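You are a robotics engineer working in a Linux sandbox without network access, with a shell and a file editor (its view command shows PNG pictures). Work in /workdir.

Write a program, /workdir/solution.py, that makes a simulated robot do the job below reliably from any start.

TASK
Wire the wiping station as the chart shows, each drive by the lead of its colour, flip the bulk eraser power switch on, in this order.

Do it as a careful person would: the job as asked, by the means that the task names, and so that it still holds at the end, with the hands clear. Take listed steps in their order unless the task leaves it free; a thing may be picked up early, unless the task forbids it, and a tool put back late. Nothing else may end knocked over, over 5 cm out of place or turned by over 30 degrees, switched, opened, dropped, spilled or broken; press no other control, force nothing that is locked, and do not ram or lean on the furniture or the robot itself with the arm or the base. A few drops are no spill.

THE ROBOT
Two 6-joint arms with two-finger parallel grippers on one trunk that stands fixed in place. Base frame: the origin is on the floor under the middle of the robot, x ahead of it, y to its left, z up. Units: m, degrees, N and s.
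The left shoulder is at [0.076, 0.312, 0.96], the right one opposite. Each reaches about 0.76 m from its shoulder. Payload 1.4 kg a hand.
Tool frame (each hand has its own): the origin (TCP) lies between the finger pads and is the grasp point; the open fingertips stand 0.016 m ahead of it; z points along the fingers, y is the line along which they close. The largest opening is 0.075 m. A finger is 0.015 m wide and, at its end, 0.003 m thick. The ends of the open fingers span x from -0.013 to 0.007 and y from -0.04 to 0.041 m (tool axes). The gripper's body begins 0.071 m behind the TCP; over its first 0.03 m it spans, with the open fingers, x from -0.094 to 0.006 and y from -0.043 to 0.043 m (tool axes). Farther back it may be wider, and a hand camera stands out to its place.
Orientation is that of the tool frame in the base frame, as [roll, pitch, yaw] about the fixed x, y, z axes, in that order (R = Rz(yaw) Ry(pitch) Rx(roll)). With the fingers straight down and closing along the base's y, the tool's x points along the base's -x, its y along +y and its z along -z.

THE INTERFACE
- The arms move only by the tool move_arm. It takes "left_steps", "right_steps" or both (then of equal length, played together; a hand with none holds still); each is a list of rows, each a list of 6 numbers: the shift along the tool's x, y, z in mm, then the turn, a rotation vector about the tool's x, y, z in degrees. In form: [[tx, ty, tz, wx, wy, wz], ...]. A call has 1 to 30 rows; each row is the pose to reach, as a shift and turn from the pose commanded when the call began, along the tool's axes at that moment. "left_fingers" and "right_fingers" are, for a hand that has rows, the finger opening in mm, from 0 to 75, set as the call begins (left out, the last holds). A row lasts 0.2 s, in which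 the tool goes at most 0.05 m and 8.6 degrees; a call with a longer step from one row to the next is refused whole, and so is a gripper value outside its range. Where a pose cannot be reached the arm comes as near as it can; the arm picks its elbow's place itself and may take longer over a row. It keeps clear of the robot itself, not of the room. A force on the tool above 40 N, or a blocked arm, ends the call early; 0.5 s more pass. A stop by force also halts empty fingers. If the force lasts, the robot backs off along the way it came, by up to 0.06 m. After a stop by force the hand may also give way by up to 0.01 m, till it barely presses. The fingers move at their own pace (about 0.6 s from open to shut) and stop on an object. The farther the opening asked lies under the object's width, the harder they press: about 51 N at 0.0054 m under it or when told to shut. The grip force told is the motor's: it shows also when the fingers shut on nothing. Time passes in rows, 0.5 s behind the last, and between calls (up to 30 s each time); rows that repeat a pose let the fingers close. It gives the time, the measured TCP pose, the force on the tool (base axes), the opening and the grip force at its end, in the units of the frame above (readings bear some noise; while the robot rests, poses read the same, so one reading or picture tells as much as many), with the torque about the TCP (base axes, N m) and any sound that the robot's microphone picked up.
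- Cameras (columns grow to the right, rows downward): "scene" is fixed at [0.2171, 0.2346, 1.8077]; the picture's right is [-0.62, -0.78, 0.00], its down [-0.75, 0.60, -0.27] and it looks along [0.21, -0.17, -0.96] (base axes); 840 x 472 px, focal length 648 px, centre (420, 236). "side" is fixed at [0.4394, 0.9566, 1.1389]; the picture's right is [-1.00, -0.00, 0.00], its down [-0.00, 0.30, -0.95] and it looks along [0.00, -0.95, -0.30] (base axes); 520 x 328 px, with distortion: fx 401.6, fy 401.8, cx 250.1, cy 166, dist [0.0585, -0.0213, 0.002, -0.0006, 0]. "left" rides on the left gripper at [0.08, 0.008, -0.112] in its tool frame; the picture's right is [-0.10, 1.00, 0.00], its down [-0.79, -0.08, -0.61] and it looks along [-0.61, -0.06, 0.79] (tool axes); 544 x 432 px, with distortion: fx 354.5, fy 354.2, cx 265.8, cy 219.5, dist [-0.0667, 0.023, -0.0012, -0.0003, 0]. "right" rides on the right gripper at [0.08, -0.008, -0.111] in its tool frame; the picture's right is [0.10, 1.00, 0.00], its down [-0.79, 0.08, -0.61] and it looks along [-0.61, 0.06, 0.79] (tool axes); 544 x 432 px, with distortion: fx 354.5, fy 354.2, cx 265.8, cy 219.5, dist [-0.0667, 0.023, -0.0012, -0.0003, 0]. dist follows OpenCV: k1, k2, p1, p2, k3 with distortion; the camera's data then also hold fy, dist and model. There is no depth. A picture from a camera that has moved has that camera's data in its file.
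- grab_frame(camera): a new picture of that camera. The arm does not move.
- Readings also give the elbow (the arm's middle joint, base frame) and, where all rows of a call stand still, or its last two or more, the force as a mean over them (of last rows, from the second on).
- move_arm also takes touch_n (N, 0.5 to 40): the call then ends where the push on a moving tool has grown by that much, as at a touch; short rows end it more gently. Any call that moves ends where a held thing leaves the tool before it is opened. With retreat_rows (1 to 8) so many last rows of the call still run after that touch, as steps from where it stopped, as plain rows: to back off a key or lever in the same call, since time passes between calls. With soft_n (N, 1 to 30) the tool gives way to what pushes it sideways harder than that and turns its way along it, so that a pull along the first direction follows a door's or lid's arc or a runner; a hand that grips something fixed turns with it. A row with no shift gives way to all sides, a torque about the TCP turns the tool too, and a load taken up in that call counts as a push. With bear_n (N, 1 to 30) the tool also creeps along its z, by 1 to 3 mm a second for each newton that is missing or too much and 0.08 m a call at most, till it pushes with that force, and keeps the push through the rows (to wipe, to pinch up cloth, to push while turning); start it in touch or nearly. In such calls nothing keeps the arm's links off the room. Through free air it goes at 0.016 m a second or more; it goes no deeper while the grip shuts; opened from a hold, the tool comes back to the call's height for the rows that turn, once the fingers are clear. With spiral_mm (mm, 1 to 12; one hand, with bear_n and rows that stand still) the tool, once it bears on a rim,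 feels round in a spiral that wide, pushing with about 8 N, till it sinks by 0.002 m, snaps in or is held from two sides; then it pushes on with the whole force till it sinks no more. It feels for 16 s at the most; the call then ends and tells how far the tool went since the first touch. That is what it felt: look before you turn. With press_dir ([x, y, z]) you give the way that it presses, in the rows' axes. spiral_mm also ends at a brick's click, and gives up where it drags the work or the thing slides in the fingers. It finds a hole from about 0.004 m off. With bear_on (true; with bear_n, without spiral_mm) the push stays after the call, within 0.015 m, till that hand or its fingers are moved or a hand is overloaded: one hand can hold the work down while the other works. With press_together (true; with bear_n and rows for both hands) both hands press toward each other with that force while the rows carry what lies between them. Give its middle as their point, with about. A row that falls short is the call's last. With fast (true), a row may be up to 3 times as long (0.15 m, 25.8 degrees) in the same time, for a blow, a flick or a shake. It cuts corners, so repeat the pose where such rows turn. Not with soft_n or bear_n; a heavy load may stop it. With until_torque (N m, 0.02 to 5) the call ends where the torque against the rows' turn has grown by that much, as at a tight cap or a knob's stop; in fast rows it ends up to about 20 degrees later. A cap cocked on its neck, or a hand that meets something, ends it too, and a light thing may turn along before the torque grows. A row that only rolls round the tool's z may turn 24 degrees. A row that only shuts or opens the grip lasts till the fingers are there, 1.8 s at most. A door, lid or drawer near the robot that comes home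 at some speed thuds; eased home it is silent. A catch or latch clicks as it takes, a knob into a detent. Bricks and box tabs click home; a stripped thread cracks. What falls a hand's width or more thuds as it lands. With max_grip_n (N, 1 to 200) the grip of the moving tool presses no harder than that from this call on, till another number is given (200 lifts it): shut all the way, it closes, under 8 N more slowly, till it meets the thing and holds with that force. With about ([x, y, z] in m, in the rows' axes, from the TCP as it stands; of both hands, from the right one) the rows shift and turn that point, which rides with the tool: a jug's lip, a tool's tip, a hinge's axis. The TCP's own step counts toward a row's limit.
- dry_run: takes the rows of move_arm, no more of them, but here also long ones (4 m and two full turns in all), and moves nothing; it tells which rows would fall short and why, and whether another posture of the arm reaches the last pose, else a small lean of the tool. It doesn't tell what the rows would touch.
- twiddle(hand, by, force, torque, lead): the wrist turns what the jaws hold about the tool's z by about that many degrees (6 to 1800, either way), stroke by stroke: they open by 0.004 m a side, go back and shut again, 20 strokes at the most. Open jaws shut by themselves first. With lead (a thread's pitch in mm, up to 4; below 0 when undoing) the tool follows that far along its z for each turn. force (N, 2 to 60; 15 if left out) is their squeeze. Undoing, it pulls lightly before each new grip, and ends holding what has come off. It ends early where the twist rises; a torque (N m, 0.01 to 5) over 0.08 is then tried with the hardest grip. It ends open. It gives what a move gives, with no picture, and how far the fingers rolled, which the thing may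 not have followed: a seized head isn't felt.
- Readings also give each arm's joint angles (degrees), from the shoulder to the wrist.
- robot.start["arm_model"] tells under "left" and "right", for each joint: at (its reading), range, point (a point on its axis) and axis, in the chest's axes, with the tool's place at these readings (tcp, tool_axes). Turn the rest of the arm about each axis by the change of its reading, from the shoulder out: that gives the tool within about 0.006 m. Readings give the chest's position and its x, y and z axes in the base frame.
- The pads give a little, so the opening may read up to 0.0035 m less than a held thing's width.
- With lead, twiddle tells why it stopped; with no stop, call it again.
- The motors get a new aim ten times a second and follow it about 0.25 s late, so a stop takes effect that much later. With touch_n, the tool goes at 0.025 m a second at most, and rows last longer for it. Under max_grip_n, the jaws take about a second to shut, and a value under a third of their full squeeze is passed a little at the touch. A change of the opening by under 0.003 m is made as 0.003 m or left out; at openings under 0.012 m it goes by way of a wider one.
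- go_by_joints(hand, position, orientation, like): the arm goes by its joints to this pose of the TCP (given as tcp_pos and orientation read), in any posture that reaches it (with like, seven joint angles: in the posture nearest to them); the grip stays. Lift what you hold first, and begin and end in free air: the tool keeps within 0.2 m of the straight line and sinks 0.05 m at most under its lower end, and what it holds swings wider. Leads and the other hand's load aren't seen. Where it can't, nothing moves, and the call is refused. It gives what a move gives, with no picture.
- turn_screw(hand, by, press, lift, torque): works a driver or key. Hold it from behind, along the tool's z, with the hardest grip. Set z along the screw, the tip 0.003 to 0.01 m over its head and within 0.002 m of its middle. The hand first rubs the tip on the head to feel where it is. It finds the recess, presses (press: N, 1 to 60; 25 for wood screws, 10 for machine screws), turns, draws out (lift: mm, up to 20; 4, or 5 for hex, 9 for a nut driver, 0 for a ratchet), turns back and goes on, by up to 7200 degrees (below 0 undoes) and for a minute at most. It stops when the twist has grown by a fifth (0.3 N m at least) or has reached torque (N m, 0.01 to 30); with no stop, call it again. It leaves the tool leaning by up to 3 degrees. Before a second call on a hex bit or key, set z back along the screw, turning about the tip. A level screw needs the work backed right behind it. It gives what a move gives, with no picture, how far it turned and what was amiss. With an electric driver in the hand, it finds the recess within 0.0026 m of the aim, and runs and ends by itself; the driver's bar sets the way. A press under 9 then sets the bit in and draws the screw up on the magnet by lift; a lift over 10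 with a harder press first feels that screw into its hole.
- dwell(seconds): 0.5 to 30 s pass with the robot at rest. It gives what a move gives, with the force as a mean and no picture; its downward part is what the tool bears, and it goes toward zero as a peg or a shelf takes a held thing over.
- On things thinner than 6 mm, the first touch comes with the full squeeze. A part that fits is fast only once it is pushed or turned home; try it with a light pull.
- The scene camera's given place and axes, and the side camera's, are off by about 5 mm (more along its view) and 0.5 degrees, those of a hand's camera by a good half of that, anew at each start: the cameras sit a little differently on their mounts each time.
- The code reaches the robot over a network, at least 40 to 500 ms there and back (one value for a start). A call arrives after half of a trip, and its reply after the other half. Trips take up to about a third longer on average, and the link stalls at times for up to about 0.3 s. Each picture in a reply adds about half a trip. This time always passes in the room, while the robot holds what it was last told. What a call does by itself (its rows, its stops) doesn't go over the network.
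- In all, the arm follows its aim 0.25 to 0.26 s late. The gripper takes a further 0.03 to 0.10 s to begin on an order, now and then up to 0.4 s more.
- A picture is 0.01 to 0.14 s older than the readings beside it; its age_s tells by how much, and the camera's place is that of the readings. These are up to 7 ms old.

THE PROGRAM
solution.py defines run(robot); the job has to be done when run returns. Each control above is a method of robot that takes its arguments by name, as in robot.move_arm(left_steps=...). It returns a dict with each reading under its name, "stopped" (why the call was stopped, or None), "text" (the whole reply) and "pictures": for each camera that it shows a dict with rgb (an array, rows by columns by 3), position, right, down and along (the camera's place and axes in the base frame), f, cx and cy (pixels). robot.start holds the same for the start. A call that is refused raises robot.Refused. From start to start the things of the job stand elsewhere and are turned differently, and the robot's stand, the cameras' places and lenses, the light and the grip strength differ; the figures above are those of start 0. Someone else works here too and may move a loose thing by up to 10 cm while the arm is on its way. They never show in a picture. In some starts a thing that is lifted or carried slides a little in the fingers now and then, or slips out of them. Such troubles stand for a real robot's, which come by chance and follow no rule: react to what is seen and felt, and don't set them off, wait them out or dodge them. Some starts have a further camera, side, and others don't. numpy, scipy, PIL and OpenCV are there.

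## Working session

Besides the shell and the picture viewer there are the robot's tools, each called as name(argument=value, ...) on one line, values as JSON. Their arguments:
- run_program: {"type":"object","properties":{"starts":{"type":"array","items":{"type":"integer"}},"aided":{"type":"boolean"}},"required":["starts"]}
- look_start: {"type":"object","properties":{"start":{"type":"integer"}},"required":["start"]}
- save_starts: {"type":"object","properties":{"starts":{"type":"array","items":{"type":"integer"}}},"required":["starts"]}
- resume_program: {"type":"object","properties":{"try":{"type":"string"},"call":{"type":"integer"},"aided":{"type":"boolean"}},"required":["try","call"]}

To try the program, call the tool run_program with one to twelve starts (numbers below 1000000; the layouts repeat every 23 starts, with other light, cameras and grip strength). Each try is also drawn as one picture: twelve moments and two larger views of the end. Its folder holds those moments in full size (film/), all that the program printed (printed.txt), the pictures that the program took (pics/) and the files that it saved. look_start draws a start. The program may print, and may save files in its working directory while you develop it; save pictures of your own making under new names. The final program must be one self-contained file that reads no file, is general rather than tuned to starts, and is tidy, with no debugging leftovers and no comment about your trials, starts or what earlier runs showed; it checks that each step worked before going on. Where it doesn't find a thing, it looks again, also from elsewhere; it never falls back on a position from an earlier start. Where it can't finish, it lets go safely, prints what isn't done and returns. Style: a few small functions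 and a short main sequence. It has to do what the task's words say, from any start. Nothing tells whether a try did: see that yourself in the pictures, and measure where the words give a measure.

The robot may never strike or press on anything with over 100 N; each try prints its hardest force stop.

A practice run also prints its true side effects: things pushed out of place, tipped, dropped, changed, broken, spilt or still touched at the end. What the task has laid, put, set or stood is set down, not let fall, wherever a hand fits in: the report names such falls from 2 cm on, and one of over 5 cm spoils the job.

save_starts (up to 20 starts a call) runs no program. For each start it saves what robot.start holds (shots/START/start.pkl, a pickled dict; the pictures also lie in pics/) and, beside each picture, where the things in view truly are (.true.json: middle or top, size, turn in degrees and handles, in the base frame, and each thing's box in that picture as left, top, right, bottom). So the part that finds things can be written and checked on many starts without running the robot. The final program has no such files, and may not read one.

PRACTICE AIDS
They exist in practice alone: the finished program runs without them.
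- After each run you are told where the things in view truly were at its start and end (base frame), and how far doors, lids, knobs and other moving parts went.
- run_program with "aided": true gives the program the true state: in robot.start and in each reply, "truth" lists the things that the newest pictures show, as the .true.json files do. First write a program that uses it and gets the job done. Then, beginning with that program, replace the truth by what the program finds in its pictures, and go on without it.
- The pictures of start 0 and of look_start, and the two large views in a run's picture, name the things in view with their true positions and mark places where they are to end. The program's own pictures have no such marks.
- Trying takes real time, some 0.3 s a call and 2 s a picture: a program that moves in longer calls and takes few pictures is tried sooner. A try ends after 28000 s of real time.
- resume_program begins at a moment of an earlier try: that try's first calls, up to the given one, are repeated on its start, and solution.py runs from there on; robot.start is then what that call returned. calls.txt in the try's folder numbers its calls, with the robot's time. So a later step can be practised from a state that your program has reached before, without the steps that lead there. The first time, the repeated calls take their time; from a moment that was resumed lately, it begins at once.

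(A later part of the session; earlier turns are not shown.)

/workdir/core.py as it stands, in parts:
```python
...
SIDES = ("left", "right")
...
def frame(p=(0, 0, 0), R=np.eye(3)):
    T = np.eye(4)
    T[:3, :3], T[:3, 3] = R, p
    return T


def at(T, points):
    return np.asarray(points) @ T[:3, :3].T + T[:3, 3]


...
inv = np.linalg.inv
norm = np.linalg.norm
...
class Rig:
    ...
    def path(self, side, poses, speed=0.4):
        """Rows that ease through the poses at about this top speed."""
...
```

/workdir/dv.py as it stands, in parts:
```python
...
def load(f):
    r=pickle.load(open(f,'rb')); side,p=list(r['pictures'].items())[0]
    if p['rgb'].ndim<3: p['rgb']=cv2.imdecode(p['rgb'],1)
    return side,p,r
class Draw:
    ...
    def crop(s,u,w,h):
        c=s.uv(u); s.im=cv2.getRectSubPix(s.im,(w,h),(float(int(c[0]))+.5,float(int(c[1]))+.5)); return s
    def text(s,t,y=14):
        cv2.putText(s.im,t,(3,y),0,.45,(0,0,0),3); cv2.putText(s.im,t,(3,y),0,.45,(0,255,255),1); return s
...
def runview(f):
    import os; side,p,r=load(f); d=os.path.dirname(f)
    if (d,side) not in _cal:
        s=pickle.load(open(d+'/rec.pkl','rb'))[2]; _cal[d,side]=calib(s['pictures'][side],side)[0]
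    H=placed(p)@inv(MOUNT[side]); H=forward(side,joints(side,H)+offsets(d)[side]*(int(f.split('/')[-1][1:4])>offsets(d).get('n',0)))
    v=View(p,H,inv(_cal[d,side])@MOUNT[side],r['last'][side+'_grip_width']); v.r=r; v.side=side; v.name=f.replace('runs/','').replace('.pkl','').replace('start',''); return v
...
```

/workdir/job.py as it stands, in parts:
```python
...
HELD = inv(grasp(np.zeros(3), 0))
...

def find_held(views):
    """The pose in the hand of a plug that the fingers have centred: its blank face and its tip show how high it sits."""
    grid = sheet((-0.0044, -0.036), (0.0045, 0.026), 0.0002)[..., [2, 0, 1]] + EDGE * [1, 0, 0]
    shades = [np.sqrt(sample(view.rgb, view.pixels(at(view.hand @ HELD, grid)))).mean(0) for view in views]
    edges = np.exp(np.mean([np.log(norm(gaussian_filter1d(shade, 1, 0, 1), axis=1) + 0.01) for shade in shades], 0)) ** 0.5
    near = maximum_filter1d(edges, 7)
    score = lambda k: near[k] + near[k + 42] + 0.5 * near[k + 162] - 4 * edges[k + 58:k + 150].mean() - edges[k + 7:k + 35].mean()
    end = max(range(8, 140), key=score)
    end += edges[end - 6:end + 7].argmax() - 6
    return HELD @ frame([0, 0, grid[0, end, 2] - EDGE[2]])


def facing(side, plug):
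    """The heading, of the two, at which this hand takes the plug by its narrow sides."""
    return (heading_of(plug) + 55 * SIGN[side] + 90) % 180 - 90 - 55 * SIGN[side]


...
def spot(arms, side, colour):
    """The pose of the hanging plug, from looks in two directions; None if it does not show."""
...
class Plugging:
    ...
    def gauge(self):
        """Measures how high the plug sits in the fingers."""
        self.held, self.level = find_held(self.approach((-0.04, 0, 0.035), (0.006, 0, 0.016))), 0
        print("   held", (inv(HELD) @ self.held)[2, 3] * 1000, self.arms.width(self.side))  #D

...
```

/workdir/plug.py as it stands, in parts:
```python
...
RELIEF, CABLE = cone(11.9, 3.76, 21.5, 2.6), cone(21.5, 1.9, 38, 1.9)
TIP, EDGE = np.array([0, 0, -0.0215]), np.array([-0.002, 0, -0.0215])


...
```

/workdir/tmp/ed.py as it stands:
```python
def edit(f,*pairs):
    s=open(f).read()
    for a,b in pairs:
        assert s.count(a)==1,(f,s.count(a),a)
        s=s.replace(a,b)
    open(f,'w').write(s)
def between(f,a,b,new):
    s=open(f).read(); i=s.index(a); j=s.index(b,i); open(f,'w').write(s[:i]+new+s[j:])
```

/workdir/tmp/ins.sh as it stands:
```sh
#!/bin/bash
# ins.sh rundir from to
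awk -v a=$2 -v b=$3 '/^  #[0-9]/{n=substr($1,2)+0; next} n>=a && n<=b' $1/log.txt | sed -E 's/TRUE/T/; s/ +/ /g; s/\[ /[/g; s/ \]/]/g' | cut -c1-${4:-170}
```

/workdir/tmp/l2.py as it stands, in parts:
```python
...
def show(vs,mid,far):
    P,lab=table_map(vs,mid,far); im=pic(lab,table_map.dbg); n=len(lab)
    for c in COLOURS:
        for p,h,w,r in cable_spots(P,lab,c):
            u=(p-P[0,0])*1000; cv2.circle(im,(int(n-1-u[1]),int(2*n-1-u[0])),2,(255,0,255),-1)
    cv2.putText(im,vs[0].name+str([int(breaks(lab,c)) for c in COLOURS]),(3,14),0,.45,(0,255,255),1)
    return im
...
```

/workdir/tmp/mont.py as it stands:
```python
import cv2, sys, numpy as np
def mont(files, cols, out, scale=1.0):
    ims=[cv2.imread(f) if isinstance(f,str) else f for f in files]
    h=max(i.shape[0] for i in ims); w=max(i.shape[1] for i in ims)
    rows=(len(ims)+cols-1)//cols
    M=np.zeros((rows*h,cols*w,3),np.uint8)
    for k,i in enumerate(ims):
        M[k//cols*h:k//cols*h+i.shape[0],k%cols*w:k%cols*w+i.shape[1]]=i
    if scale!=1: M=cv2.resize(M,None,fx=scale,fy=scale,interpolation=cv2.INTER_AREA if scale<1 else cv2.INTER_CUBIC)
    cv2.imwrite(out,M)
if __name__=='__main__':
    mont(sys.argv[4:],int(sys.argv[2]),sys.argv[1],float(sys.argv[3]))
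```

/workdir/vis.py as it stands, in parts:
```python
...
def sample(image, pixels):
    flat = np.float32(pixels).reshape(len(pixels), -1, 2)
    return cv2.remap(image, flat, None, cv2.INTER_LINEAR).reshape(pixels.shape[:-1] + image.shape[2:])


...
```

View /workdir/tmp/a.png

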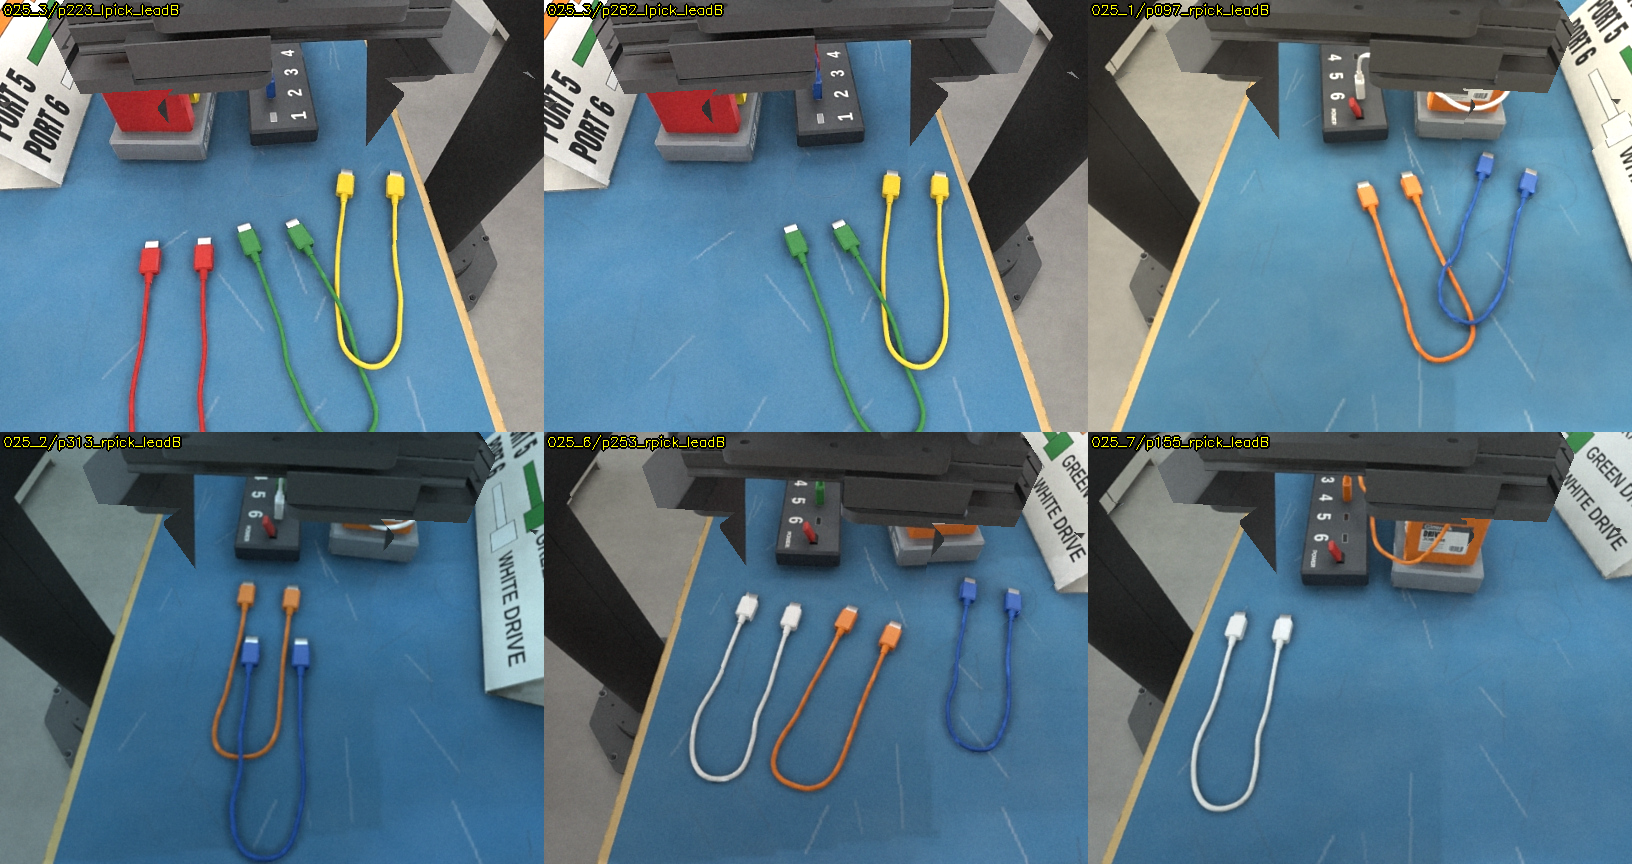

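```bash
cd /workdir && cat > tmp/d5.py <<'E'
import sys; sys.path.insert(0,'/workdir')
from dv import *
fs=[]
for a in sys.argv[1:]:
    d,n=map(int,a.split(':'))
    c=[f for f in sorted(glob.glob(f'runs/025_start{d}/p*spot.pkl')) if int(f.split('/p')[-1][:3])>=n][:2]
    for f in c:
        v=runview(f); fs.append(Draw(v,1).text(v.name).im)
mont(fs,4,'tmp/a.png',.85)
E
python3 tmp/d5.py 1:232 5:267 10:427 1:404 5:308 5:335 3:360 12:409; for a in "1 232 246" "5 267 280" "10 427 440" "1 404 420" "5 308 350" "5 469 490" ; do set -- $a; echo == $a; bash tmp/ins.sh runs/025_start$1 $2 $3 130; done
```

```text
== 1 232 246
 hang [0.377 0.0936 0.8795] 34 51 [0.87 0.55] 237_rspot T [0.397, 0.051, 0.905] y11 t60
 hang [0.506 0.0173 0.8211] 119 3 [0.49 0.62] 239_rspot T [0.397, 0.051, 0.905] y11 t60
 hang [0.4649 -0.0083 0.8427] 117 9 [0.61 0.69] 241_rspot T [0.397, 0.051, 0.905] y11 t60
 hang [0.3785 0.0669 0.8914] 25 51 [0.98 0.58] 243_rspot T [0.397, 0.051, 0.905] y11 t60
 hang [0.3747 0.0989 0.8843] 31 50 [0.88 0.49] 245_rspot T [0.397, 0.051, 0.905] y11 t60
 hang [0.4443 0.0441 0.8562] 141 5 [0.29 0.38] 247_rspot T [0.397, 0.051, 0.905] y11 t60
== 5 267 280
 hang [0.4058 -0.0428 0.8687] -63 2 [0.64 0.68] 272_lspot T [0.411, 0.028, 0.9] y-72 t47
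 hang [0.4622 0.0018 0.8802] -99 41 [0.64 0.67] 274_lspot T [0.411, 0.028, 0.9] y-72 t47
 hang [0.4415 0.0156 0.8917] -69 47 [0.65 0.64] 276_lspot T [0.411, 0.028, 0.9] y-72 t47
 hang [0.4058 -0.0158 0.8804] -55 2 [0.66 0.62] 278_lspot T [0.411, 0.028, 0.9] y-72 t47
 hang [0.4128 -0.0006 0.8884] -52 6 [0.68 0.68] 280_lspot T [0.411, 0.028, 0.9] y-72 t47
== 10 427 440
 hang [0.3799 0.0845 0.8831] -21 54 [0.89 0.51] 432_rspot T [0.379, 0.039, 0.904] y6 t54
 hang [0.437 0.0458 0.8808] 11 3 [0.53 0.57] 434_rspot T [0.38, 0.039, 0.904] y6 t54
 hang [0.4358 0.0448 0.8822] 53 1 [0.55 0.6] 436_rspot T [0.38, 0.039, 0.905] y6 t54
 hang [0.3824 0.0823 0.8847] -16 54 [0.93 0.5] 438_rspot T [0.38, 0.039, 0.905] y6 t54
 hang [0.39 0.0409 0.9063] 11 53 [1.06 0.5] 440_rspot T [0.381, 0.039, 0.905] y6 t54
== 1 404 420
 touch 0.7388 off [0.0042 -0.0091 -0.0003] 36.0
 pinched 0.0012
 hang [0.401 0.1072 0.9207] 13 9 [0.35 0.39] 415_rspot T [0.394, 0.046, 0.972] y48 t60
 hang [0.4551 0.0423 0.7706] 10 4 [0.35 0.5] 417_rspot T [0.392, 0.047, 0.967] y48 t60
 hang [0.444 -0.0212 0.8673] 125 3 [0.64 0.72] 419_rspot T [0.391, 0.047, 0.966] y48 t60
 hang [0.4003 0.106 0.9336] 18 9 [0.33 0.43] 421_rspot T [0.391, 0.047, 0.965] y48 t60
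== 5 308 350
 touch 0.7409 off [0.0037 -0.0021 0.] 36.0
 pinched 0.0024
 hang [0.4067 -0.0338 0.8759] -70 43 [0.86 0.79] 319_lspot T [0.408, 0.004, 0.897] y62 t43
 hang [0.419 0.0021 0.8872] -135 44 [0.92 0.8] 321_lspot T [0.404, 0.005, 0.891] y61 t43
 cross [0.4112 0.012 0.8944] -116 [-18. -39. 7.] 1.5
 present [0. 0. 30.] [-0.0162 0.018 -0.0194]
 hang [0.4014 0.0214 0.8609] -90 47 [0.93 0.61] 325_lspot T [0.386, 0.025, 0.866] y-88 t43
 hang [0.3812 -0.0023 0.8491] -70 10 [0.64 0.7] 327_lspot T [0.386, 0.025, 0.867] y-88 t43
 hang [0.3829 -0.0283 0.8259] -72 21 [0.61 0.57] 329_lspot T [0.387, 0.025, 0.867] y-88 t43
 hang [0.3911 0.0326 0.868] -41 45 [0.74 0.51] 331_lspot T [0.387, 0.025, 0.867] y-88 t43
 hang [0.4068 0.0151 0.8608] -88 45 [0.9 0.86] 333_lspot T [0.387, 0.025, 0.868] y-89 t43
 hang [0.3832 -0.0038 0.8525] -68 12 [0.74 0.75] 335_lspot T [0.387, 0.025, 0.868] y-89 t43
 cross [0.3895 0.0336 0.8701] -90 [-16. -40. 6.] 2.8
CAUGHT 0.0162 -5.7 338_lcatch [-1.7 -0.7 1.4] [-0.2 0.4 -0.9] T [0.387, 0.025, 0.868] y-89 t43
 hang [0.3908 0.1045 0.9297] 18 19 [0.7 0.5] 343_rspot T [0.407, 0.042, 0.907] y63 t63
 hang [0.4389 0.0826 0.8945] 76 46 [0.52 0.46] 345_rspot T [0.407, 0.042, 0.907] y63 t63
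 hang [0.503 0.0129 0.8254] -21 10 [0.56 0.6] 347_rspot T [0.407, 0.042, 0.907] y63 t63
 hang [0.3893 0.1037 0.9312] 14 22 [0.7 0.52] 349_rspot T [0.407, 0.041, 0.908] y63 t63
 hang [0.3954 0.0865 0.9326] -1 29 [0.69 0.56] 351_rspot T [0.407, 0.041, 0.908] y62 t63
== 5 469 490
 touch 0.7381 off [0.0043 0.0003 0.] 14.0
 pinched 0.0014
 hang [0.3396 0.0662 0.9332] 14 17 [0.76 0.53] 480_rspot T [0.382, 0.018, 0.922] y50 t59
 hang [0.4036 0.0456 0.9152] 69 21 [0.68 0.66] 482_rspot T [0.38, 0.02, 0.918] y50 t59
 hang [0.4363 0.0853 0.8933] 58 21 [0.74 0.63] 484_rspot T [0.38, 0.02, 0.916] y50 t58
 hang [0.3383 0.0615 0.9234] 10 13 [0.7 0.49] 486_rspot T [0.38, 0.02, 0.916] y50 t58
 hang [0.3487 0.0746 0.9353] 20 16 [0.6 0.45] 488_rspot T [0.379, 0.02, 0.915] y50 t58
 hang [0.449 0.0585 0.9452] 124 26 [0.76 0.47] 490_rspot T [0.379, 0.02, 0.915] y50 t58
```

View /workdir/tmp/a.png

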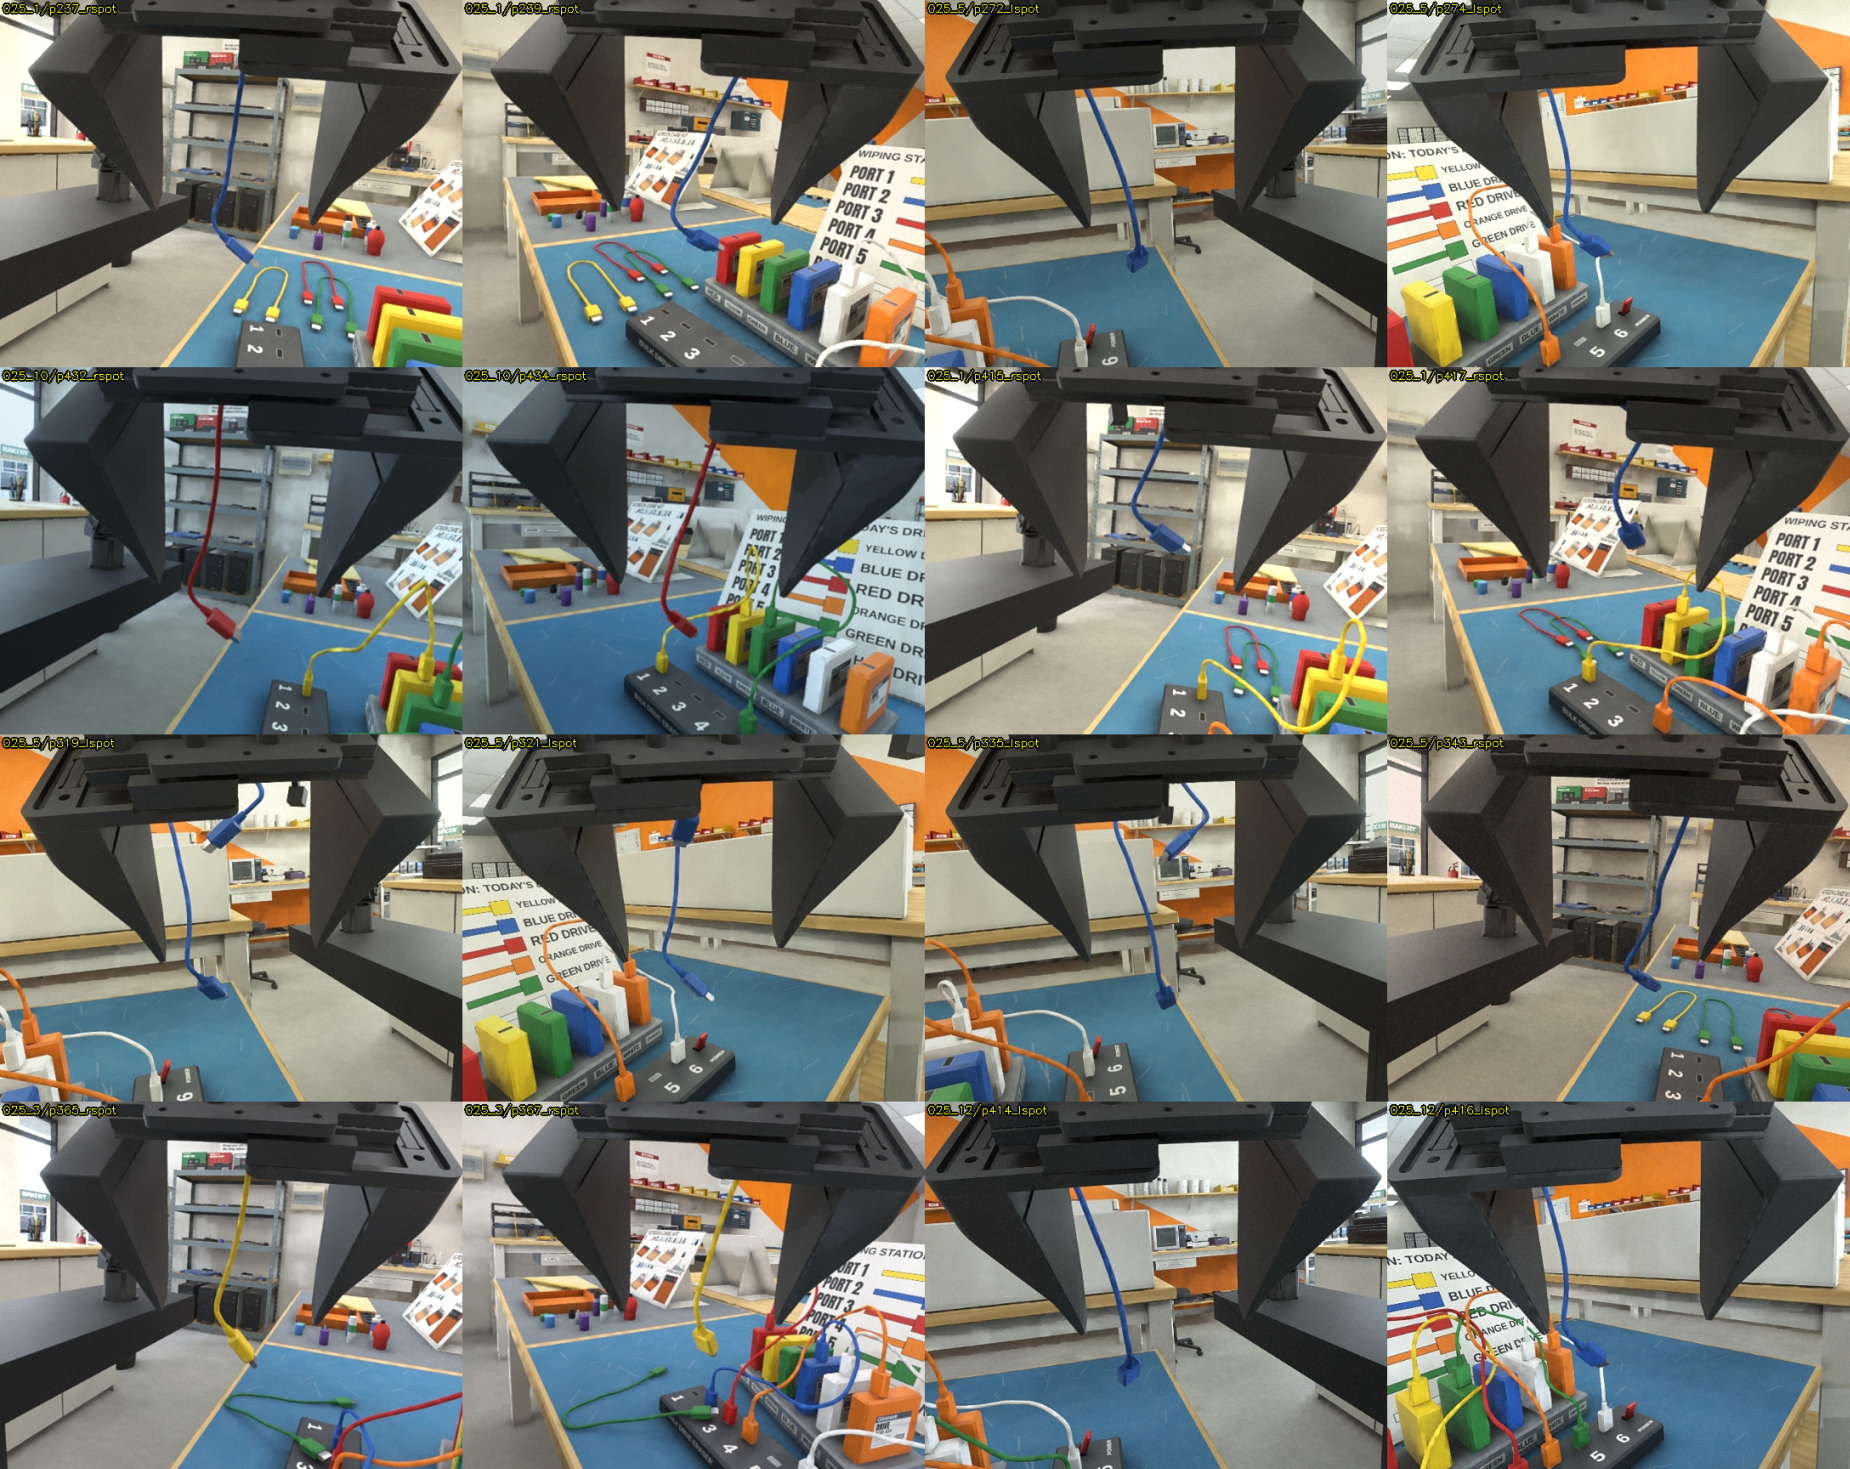

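```bash
cd /workdir && cat > tmp/d6.py <<'E'
import re,sys,glob,numpy as np
num=lambda s:np.array(re.findall(r'-?\d+\.?\d*(?:e-?\d+)?',s),float)
rows=[]
for d in sys.argv[1:]:
    prev=None
    for l in open(d+'/log.txt'):
        m=re.match(r'\s+(\w+) (drive|hub) (\d+)_(\w)(\w+) q ([\d.]+).*miss (\[.*?\]) (\[.*?\])',l)
        if not m: continue
        cur=dict(c=m[1],e=m[2],n=int(m[3]),s=m[4],k=m[5],q=float(m[6]),miss=num(m[7]),r=num(m[8]),d=d[9:])
        if cur['k']=='draw_back' and prev and cur['q']>.5: rows.append((prev,cur))
        prev=cur
G={}
for a,b in rows: G.setdefault((b['e'],b['c'][:3],b['s']),[]).append((a,b))
for k in sorted(G):
    print(k,len(G[k]),'ok',sum(b['miss'][2]<-1.3 for a,b in G[k]))
    for a,b in G[k]:
        if b['miss'][2]>=-1.3: print('      fail',b['d'],b['n'],a['miss'],b['miss'],b['r'])
    ok=np.array([np.r_[a['miss'],b['miss'],b['r']] for a,b in G[k] if b['miss'][2]<-1.3])
    if len(ok): print('   ok mean',ok.mean(0).round(1),'sd',ok.std(0).round(1))
E
python3 tmp/d6.py runs/025_start{1,2,3,4,5,6,7,10,11,12,14}
```

```text
('drive', 'blu', 'l') 10 ok 8
      fail start2 350 [ 6.4  0.8 -1.3] [-4.5  1.8 -1.3] [1.  0.5 0.4]
      fail start2 363 [ 9.6  0.6 -1.3] [-4.1  1.7  0.1] [0.8 0.4 0.5]
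   ok mean [ 6.7  0.2 -0.2  0.3  0.1 -3.8 -0.6 -0.6  0.9] sd [1.  0.4 0.5 2.6 0.2 1.  0.3 0.2 0.3]
('drive', 'blu', 'r') 1 ok 1
   ok mean [ 4.2 -0.4  0.1  1.1 -0.3 -4.6  0.4 -0.3 -0.6] sd [0. 0. 0. 0. 0. 0. 0. 0. 0.]
('drive', 'gre', 'l') 7 ok 7
   ok mean [ 6.8  0.3  0.   1.7  0.1 -3.9 -1.  -0.8  0.8] sd [1.1 0.7 0.  0.8 0.1 0.6 0.2 0.1 0.2]
('drive', 'gre', 'r') 1 ok 1
   ok mean [ 6.7 -0.2 -0.1  1.9 -0.3 -4.1  0.6 -0.5 -0.6] sd [0. 0. 0. 0. 0. 0. 0. 0. 0.]
('drive', 'ora', 'l') 3 ok 3
   ok mean [ 7.4  0.3 -0.1 -0.   0.  -5.2 -0.3 -0.6  0.9] sd [1.2 0.3 0.1 0.7 0.  1.  0.4 0.3 0.1]
('drive', 'ora', 'r') 7 ok 7
   ok mean [ 7.2 -0.2  0.   0.9 -0.1 -3.6  0.6 -0.8 -0.6] sd [0.9 0.6 0.2 0.6 0.1 0.7 0.3 0.4 0.1]
('drive', 'red', 'l') 13 ok 13
   ok mean [ 7.   0.3  0.1 -0.   0.5 -3.2 -0.5 -0.6  0.5] sd [0.7 0.7 0.2 2.7 0.8 0.7 0.5 0.5 0.3]
('drive', 'whi', 'l') 11 ok 10
      fail start14 248 [ 8.7 -0.8 -0.1] [-0.6 -2.  -0. ] [-0.9 -1.   0.7]
   ok mean [ 6.5  0.1 -0.1  1.  -0.  -3.5 -0.6 -0.8  0.8] sd [1.  0.4 0.2 0.6 0.1 0.9 0.4 0.2 0.2]
('drive', 'yel', 'l') 10 ok 10
   ok mean [ 7.3  0.2  0.1  1.1  0.2 -3.2 -0.7 -0.9  0.6] sd [0.8 0.7 0.2 1.  0.1 0.5 0.3 0.4 0.4]
('hub', 'blu', 'l') 1 ok 1
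   ok mean [ 8.9  0.7 -0.7 -0.8  1.1 -2.7  0.3  0.4  0.1] sd [0. 0. 0. 0. 0. 0. 0. 0. 0.]
('hub', 'blu', 'r') 16 ok 7
      fail start1 181 [8.  1.7 3.6] [-2.1  4.4  5.4] [0.5 0.9 0.3]
      fail start1 185 [7.9 0.3 4.7] [-5.4  3.9  4.2] [0.1 0.5 0.1]
      fail start1 191 [7.3 1.3 3.6] [-4.6  2.9  4.3] [0.1 0.4 0.4]
      fail start1 195 [6.3 0.1 4.9] [-4.9  2.6  6. ] [0.2 1.1 0.3]
      fail start1 204 [ 9.3 -1.1  2.5] [-5.3  1.5  4.6] [0.2 0.7 0.1]
      fail start1 208 [ 5.9 -0.6  4.1] [-4.5  2.6  5.2] [ 0.2  0.8 -0.1]
      fail start1 212 [6.8 0.5 2.5] [-4.   3.9  3. ] [ 0.2 -0.  -0. ]
      fail start1 216 [ 8.1 -1.4  2.6] [-4.7  1.8  2.9] [ 0.2 -0.1  0. ]
      fail start1 220 [ 6.9 -0.1  2.5] [-5.3  2.8  3.5] [0.2 0.2 0.1]
   ok mean [ 7.   0.4 -0.2 -1.5  0.3 -3.6  0.3 -0.5 -0.3] sd [1.9 0.5 0.3 1.6 0.3 1.  0.4 0.4 0.2]
('hub', 'gre', 'l') 1 ok 1
   ok mean [ 7.8  0.3 -0.4 -1.1  0.3 -2.3 -0.5 -0.4  0.8] sd [0. 0. 0. 0. 0. 0. 0. 0. 0.]
('hub', 'gre', 'r') 6 ok 6
   ok mean [ 8.9 -0.1 -0.4 -1.3 -0.2 -3.6  0.7 -0.4 -0.2] sd [1.1 0.8 0.3 1.4 0.3 0.4 0.3 0.4 0.3]
('hub', 'ora', 'l') 6 ok 5
      fail start14 336 [ 6.2 -0.6 -0. ] [-2.5 -1.5 -0. ] [-0.3  0.   1.5]
   ok mean [ 8.   0.4 -0.2  0.   0.6 -3.8 -0.6 -0.5  0.7] sd [1.2 0.2 0.3 0.5 0.4 0.3 0.2 0.2 0.2]
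('hub', 'ora', 'r') 3 ok 3
   ok mean [ 8.3 -0.7 -0.3 -0.4 -0.4 -3.3  0.6 -0.7  0. ] sd [0.9 0.1 0.3 1.4 0.2 1.3 0.3 0.3 0. ]
('hub', 'red', 'r') 10 ok 10
   ok mean [ 7.7 -0.1 -0.3 -0.6  0.2 -3.7  0.7 -0.4 -0.2] sd [1.4 0.6 0.4 1.  0.2 1.  0.3 0.4 0.2]
('hub', 'whi', 'r') 9 ok 7
      fail start1 81 [ 6.4 -1.1  0.8] [-5.6 -2.5 -0.5] [-0.8 -0.1 -0. ]
      fail start6 377 [12.5 -0.6 -1.9] [-6.5 -0.8 -0.4] [-0.4 -0.7 -0.2]
   ok mean [ 7.8 -0.2 -0.1 -1.  -0.7 -3.3  0.4 -0.5 -0.3] sd [1.5 0.5 0.3 0.9 0.4 0.8 0.4 0.4 0.2]
('hub', 'yel', 'r') 14 ok 8
      fail start7 281 [10.3 -0.2 -0.4] [-7.  -0.9  1.4] [-0.7 -0.5  0. ]
      fail start7 285 [ 6.3 -0.8  1.3] [-5.7 -1.9  1.6] [-0.8 -0.7 -0.2]
      fail start11 274 [ 6.6  0.3 -0.2] [-0.6  2.4 -1.1] [ 0.1 -0.9 -0.6]
      fail start11 278 [ 7.2 -0.2 -0.3] [-8.6  3.1 -1.1] [-0.7 -0.3  0.4]
      fail start11 289 [10.3 -0.8  0.1] [-1.3  2.1  0.1] [ 1.6 -1.1 -0.6]
      fail start12 83 [ 9.2 -0.5  0.2] [-2.9  3.5  0.1] [ 0.6 -0.7 -0.2]
   ok mean [ 7.6  0.1 -0.2 -1.4 -0.  -2.6  0.4 -1.  -0.8] sd [1.8 0.8 0.3 3.4 1.6 0.8 0.7 0.8 1.3]
```

```bash
cd /workdir && grep -c SLIPPED runs/02[0-5]_start*/log.txt | grep -v ':0'; grep -h SLIPPED -B3 runs/02[0-5]_start*/log.txt | cut -c1-200 | head -30; cat tmp/c4.py; cat runs/025_start6/printed.txt | head; tail -5 runs/025_start6/calls.txt | cut -c1-200
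```

```text
runs/024_start2/log.txt:1
  #211 move t=377.9 (1886s) r:[0.4929, -0.0412, 0.7808] w=0.0261 F=[-0.3, 0.1, -0.1] grip_higher  
  #212 move t=379.1 (1889s) r:[0.493, -0.0413, 0.7809] w=0.0 F=[-0.6, -0.1, -0.7] grip_higher  
  #213 move t=381.9 (1899s) r:[0.4934, -0.0418, 0.7795] w=0.0 F=[-2.9, -1.6, -0.1] seat  
SLIPPED right plug 0.0
import sys,re; sys.path.insert(0,'/workdir')
from dv import *
from job import *
def data():
    for r,V in pickle.load(open('tmp/held.pkl','rb')):
        W=[]
        for name,hand,eye,rgb,lens in V:
            v=View(dict(lens,rgb=rgb),np.eye(4),inv(hand)@eye); v.name=name; W.append(v)
        yield r,W
if __name__=='__main__':
  res=[]
  for r,V in data():
    e=[]
    for v in V:
        T,q=fit([v],plug_parts(r['col'])[:3],find_held([v]),[.008,.0007,.002,1,2,.5],(8,4,3,2)); e.append(np.r_[(inv(HELD)@T)[:3,3]*1e3,turn_of(inv(HELD)@T),q])
    res.append((r,np.array(e)))
  pickle.dump(res,open('tmp/heldfit.pkl','wb'))
  for col in COLOURS:
    A=[(r,e) for r,e in res if r['col']==col]
    print(col,' '.join(f"{r['depth'] if r['depth'] is None else round(r['depth'])}:{e[0,0]:.0f},{e[1,0]:.0f},{e[2,0]:.0f}" for r,e in A))
    x=np.array([e[:,0]-r['depth'] for r,e in A if r['depth'] is not None]); print('   err',np.median(x,0).round(1),(1.48*np.median(abs(x-np.median(x,0)),0)).round(1))
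465 938.1 s move_arm
466 938.2 s grab_frame
467 940.0 s move_arm
468 940.1 s grab_frame
469 942.2 s move_arm
```

```bash
cd /workdir && cp job.py old/job_025.py && python3 - <<'E'
import sys; sys.path.insert(0,'tmp')
from ed import *
between('job.py','def find_held(views):','def facing(','''def find_held(views):
    """The pose in the hand of a plug that the fingers have centred: how far ahead and how high its edges show."""
    shifts, score = np.moveaxis(np.mgrid[-0.02:0.0141:0.001, -0.0006:0.0007:0.0006, -0.014:0.011:0.0003], 0, -1).reshape(-1, 3), 0
    points = np.linspace(CREASES[:, [0, 1, 2]], CREASES[:, [0, 3, 4]], 7, axis=1) / 1000
    for view in views:
        rgb = cv2.GaussianBlur(np.sqrt(view.rgb), (0, 0), 0.8)
        pixels = view.pixels(at(view.hand @ HELD, shifts[:, None, None] + points))
        along = pixels[0, :, -1] - pixels[0, :, 0]
        gx, gy = (sample(cv2.Sobel(rgb, cv2.CV_32F, *d), pixels).mean(2) for d in ((1, 0), (0, 1)))
        score += np.log(norm(gx * along[:, 1:] - gy * along[:, :1], axis=2) / norm(along, axis=1) + 3) @ CREASES[:, 5]
    return HELD @ frame(shifts[score.argmax()] * [1, 0, 1])


''')
edit('plug.py',('''TIP, EDGE = np.array([0, 0, -0.0215]), np.array([-0.002, 0, -0.0215])
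''','''TIP = np.array([0, 0, -0.0215])
# Edges of a held plug that face the camera: x, then y and z of both ends (mm), and a weight.
CREASES = np.array([[-2.4, -4.5, -21.5, 4.5, -21.5, 1], [-4, -4.5, -12.6, 4.5, -12.6, 1]] + [
    line for s in (-1, 1) for line in ([-3.3, 4.5 * s, 11.9, 6.5 * s, 11.9, 0.5], [-2.3, 6 * s, -20, 6 * s, -14, 1],
                                       [-3.3, 8.5 * s, -10, 8.5 * s, 10, 1], [0, 3.6 * s, 13, 2.7 * s, 20.5, 0.5])])
'''))
E
cat tmp/ed.py; grep -n "def find_held" -A16 job.py | tail -6
cat > tmp/d7.py <<'E'
import sys,re; sys.path.insert(0,'/workdir')
from dv import *
from job import *
num=lambda s:np.array(re.findall(r'-?\d+\.?\d*(?:e-?\d+)?',s),float)
out=[]
for d in sys.argv[1:]:
    k=0
    for l in open(d+'/log.txt'):
        w=l.split()
        if not w: continue
        if w[0]=='plan': k=0; col=w[2]
        if w[0]=='HANG': k=5
        if w[0]=='cross': pitch=num(re.findall(r'\[.*?\]',l)[1])
        if w[0]=='CAUGHT' and .015<float(w[1])<.0168:
            t0=time.process_time(); v=runview(f"{d}/p{w[3]}.pkl"); h=(inv(HELD)@find_held([v]))[:3,3]*1000
            e=num(re.findall(r'\[.*?\]',l)[0])
            out.append((d[9:],w[3],col,k,v.side,h[0],h[2],e[0],e[2],pitch[1])); k+=1
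pickle.dump(out,open('tmp/catch25.pkl','wb'))
for k in (0,1):
    for s in SIDES:
        A=np.array([o[5:] for o in out if o[3]==k and o[4]==s]); print(k,s,len(A),'med',np.median(A,0).round(1),'sd',A.std(0).round(1)); print('   depth',np.sort(A[:,0]).round()); print('   h',np.sort(A[:,1]).round(1))
        print('   resid sd',(A[:,0]-A[:,2]).std().round(1),(A[:,1]-A[:,3]).std().round(1),' pitch',np.sort(A[:,4]))
E
time python3 tmp/d7.py runs/025_start{1,2,3,4,5,6,7,10,11,12,14}
```

```text
def edit(f,*pairs):
    s=open(f).read()
    for a,b in pairs:
        assert s.count(a)==1,(f,s.count(a),a)
        s=s.replace(a,b)
    open(f,'w').write(s)
def between(f,a,b,new):
    s=open(f).read(); i=s.index(a); j=s.index(b,i); open(f,'w').write(s[:i]+new+s[j:])
272-
273-
274-def facing(side, plug):
275-    """The heading, of the two, at which this hand takes the plug by its narrow sides."""
276-    return (heading_of(plug) + 55 * SIGN[side] + 90) % 180 - 90 - 55 * SIGN[side]
277-
0 left 31 med [-3.  -4.1 -2.8 -0.5 -1. ] sd [5.4 2.4 1.6 1.3 7. ]
   depth [-15. -13. -13. -12. -11.  -9.  -7.  -6.  -6.  -5.  -5.  -4.  -4.  -3.  -3.  -3.  -3.  -3.  -3.  -3.  -3.  -2.  -2.  -1.  -0.  -0.  -0.  -0.   0.   2.  14.]
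   h [-7.1 -6.8 -6.8 -6.5 -5.9 -5.3 -5.  -4.7 -4.7 -4.7 -4.7 -4.4 -4.4 -4.4 -4.1 -4.1 -3.8 -3.5 -3.5 -3.2 -3.2 -2.9 -2.9 -2.9 -2.3 -1.4 -1.1 -0.5  0.1  1.3  4. ]
   resid sd 4.8 2.2  pitch [-40.  -5.  -3.  -3.  -2.  -2.  -2.  -1.  -1.  -1.  -1.  -1.  -1.  -1.  -1.  -1.  -1.  -1.  -1.  -1.  -1.  -1.  -1.  -1.  -0.  -0.   0.  -0.  -0.   1.   2.]
0 right 30 med [-5.  -1.9 -4.   0.1 -1. ] sd [4.  2.5 2.5 2.  8.7]
   depth [-16. -12. -10. -10.  -9.  -8.  -8.  -8.  -7.  -6.  -6.  -6.  -6.  -5.  -5.  -5.  -5.  -4.  -3.  -3.  -2.  -2.  -2.  -1.  -1.  -1.  -1.  -1.  -0.   3.]
   h [-6.8 -6.5 -6.5 -4.7 -4.7 -4.7 -4.4 -4.4 -4.1 -3.5 -3.2 -3.2 -3.2 -2.6 -2.  -1.7 -1.4 -1.1 -1.1 -0.5 -0.5  0.1  0.1  0.4  0.4  0.7  1.   1.3  1.9  2.2]
   resid sd 3.6 1.4  pitch [-49.  -3.  -3.  -2.  -2.  -2.  -2.  -2.  -2.  -2.  -1.  -1.  -1.  -1.  -1.  -1.  -1.  -1.  -1.  -1.  -1.  -1.  -1.  -1.   0.   0.   0.   1.   1.   2.]
1 left 30 med [-1.  -2.6 -2.6 -2.7 -2. ] sd [4.1 2.6 0.8 1.3 1.8]
   depth [-20.  -8.  -4.  -3.  -3.  -2.  -2.  -2.  -2.  -2.  -2.  -2.  -1.  -1.  -1.  -1.  -1.  -0.  -0.  -0.   0.   0.   0.   0.   1.   1.   2.   2.   4.   4.]
   h [-7.1 -6.5 -5.3 -4.4 -4.4 -4.1 -3.8 -3.8 -3.5 -3.2 -3.2 -3.2 -2.9 -2.9 -2.9 -2.3 -2.3 -2.3 -2.  -2.  -1.7 -1.7 -1.4 -1.4 -1.4 -1.1 -0.2  0.7  1.6  7.9]
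   resid sd 4.1 2.3  pitch [-6. -3. -3. -3. -3. -3. -3. -3. -3. -3. -2. -2. -2. -2. -2. -2. -2. -1. -1. -1. -1. -1. -1. -1. -0.  0.  1.  1.  2.  3.]
1 right 29 med [-2.  -2.  -3.3 -2.2 -2. ] sd [2.7 2.3 1.2 1.3 2.6]
   depth [-6. -5. -5. -5. -4. -4. -3. -3. -3. -3. -3. -3. -3. -2. -2. -2. -2. -2. -2. -2. -1. -1. -0.  1.  1.  2.  2.  5.  5.]
   h [-9.5 -5.6 -5.  -3.8 -3.8 -3.8 -3.5 -3.5 -2.9 -2.9 -2.9 -2.3 -2.3 -2.3 -2.  -1.7 -1.4 -1.4 -1.4 -1.4 -0.2 -0.2  0.1  0.1  0.4  0.4  1.   1.3  1.6]
   resid sd 2.2 1.4  pitch [-6. -5. -5. -4. -3. -3. -3. -3. -3. -2. -2. -2. -2. -2. -2. -1. -1. -1. -1. -1. -1. -0.  1.  1.  2.  2.  2.  3.  6.]
real	0m13.759s
user	0m12.613s
sys	0m1.853s
```

```bash
cd /workdir && cat > tmp/d8.py <<'E'
import sys,re; sys.path.insert(0,'/workdir')
from dv import *
from job import *
out=pickle.load(open('tmp/catch25.pkl','rb')); res=[]; ims=[]
for o in out:
    d='runs/025_'+o[0]; n=int(o[1][:3])
    g=[f for f in sorted(glob.glob(d+f'/p*_{o[4][0]}gauge.pkl')) if int(f.split('/p')[-1][:3])>n][:2]
    nxt=[p for p in out if p[0]==o[0] and p[4]==o[4] and int(p[1][:3])>n]
    if len(g)<2 or (nxt and int(nxt[0][1][:3])<int(g[0].split('/p')[-1][:3])): continue
    V=[runview(f) for f in g]; h=(inv(HELD)@find_held(V))[:3,3]*1000
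    hs=[(inv(HELD)@find_held([v]))[:3,3]*1000 for v in V]
    res.append((o,h,hs))
    if abs(h[0]-o[5])>2.5 or abs(h[2]-o[6])>1 or abs(hs[0][0]-hs[1][0])>3:
        print(o[:5],np.round(o[5:7],1),h.round(1),np.round(hs,1).tolist())
        for v in [runview(f"{d}/p{o[1]}.pkl"),V[0]]:
            ims.append(Draw(v,2,.7).crop(v.pixels(at(v.hand@HELD,[0,0,0])),200,260).text(v.name[4:]).im)
pickle.dump(res,open('tmp/catch25b.pkl','wb'))
E_=np.array([[h[0]-o[5],h[2]-o[6]] for o,h,hs in res]); print(len(E_),np.median(E_,0),1.48*np.median(abs(E_),0))
mont(ims,8,'tmp/a.png',1)
E
time python3 tmp/d8.py
```

```text
('start1', '060_rcatch', 'white', 1, 'right') [ 5.  -3.5] [10.   0.  -2.6] [[10.0, 0.0, -2.9], [13.0, 0.0, -4.1]]
('start1', '359_lcatch', 'yellow', 1, 'left') [-0.  -3.5] [-0.   0.  -3.2] [[-0.0, 0.0, -3.2], [-4.0, 0.0, -3.5]]
('start2', '252_lcatch', 'white', 1, 'left') [-8.  -1.1] [-3.   0.  -1.4] [[-6.0, 0.0, -0.5], [1.0, 0.0, 0.7]]
('start3', '063_rcatch', 'white', 1, 'right') [-3.   0.4] [-1.   0.  -0.5] [[-1.0, 0.0, -0.5], [7.0, 0.0, 0.7]]
('start3', '249_lcatch', 'red', 1, 'left') [ 1.  -3.2] [ 1.   0.  -3.2] [[-4.0, 0.0, -2.6], [1.0, 0.0, -3.2]]
('start3', '370_rcatch', 'yellow', 5, 'right') [10.   1.9] [13.   0.   1.9] [[13.0, 0.0, 1.9], [14.0, 0.0, -0.5]]
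('start6', '201_rcatch', 'red', 0, 'right') [-2.  -0.5] [-2.   0.  -0.8] [[-2.0, 0.0, -0.8], [2.0, 0.0, -1.1]]
('start7', '172_lcatch', 'white', 0, 'left') [-3.  -4.7] [-2.   0.  -4.7] [[4.0, 0.0, -5.3], [-2.0, 0.0, -4.7]]
('start7', '190_rcatch', 'white', 1, 'right') [-3.  -1.4] [-3.   0.  -1.4] [[-3.0, 0.0, -1.4], [-6.0, 0.0, -1.4]]
('start7', '244_rcatch', 'yellow', 0, 'right') [-12.    1.3] [-9.   0.   1.3] [[-8.0, 0.0, 1.3], [-13.0, 0.0, 1.6]]
('start10', '357_rcatch', 'red', 5, 'right') [-17.  -10.4] [-15.    0.  -10.4] [[-18.0, 0.0, -10.4], [-14.0, 0.0, -10.4]]
('start12', '201_lcatch', 'red', 1, 'left') [2.  0.7] [-1.   0.   0.7] [[2.0, 0.0, 0.7], [-1.0, 0.0, 0.7]]
('start12', '261_rcatch', 'white', 1, 'right') [-3.  -2.3] [-2.   0.  -2.6] [[-8.0, 0.0, -2.0], [-4.0, 0.0, -2.3]]
121 [0. 0.] [1.48 0.  ]
real	0m46.866s
user	0m44.345s
sys	0m5.253s
```

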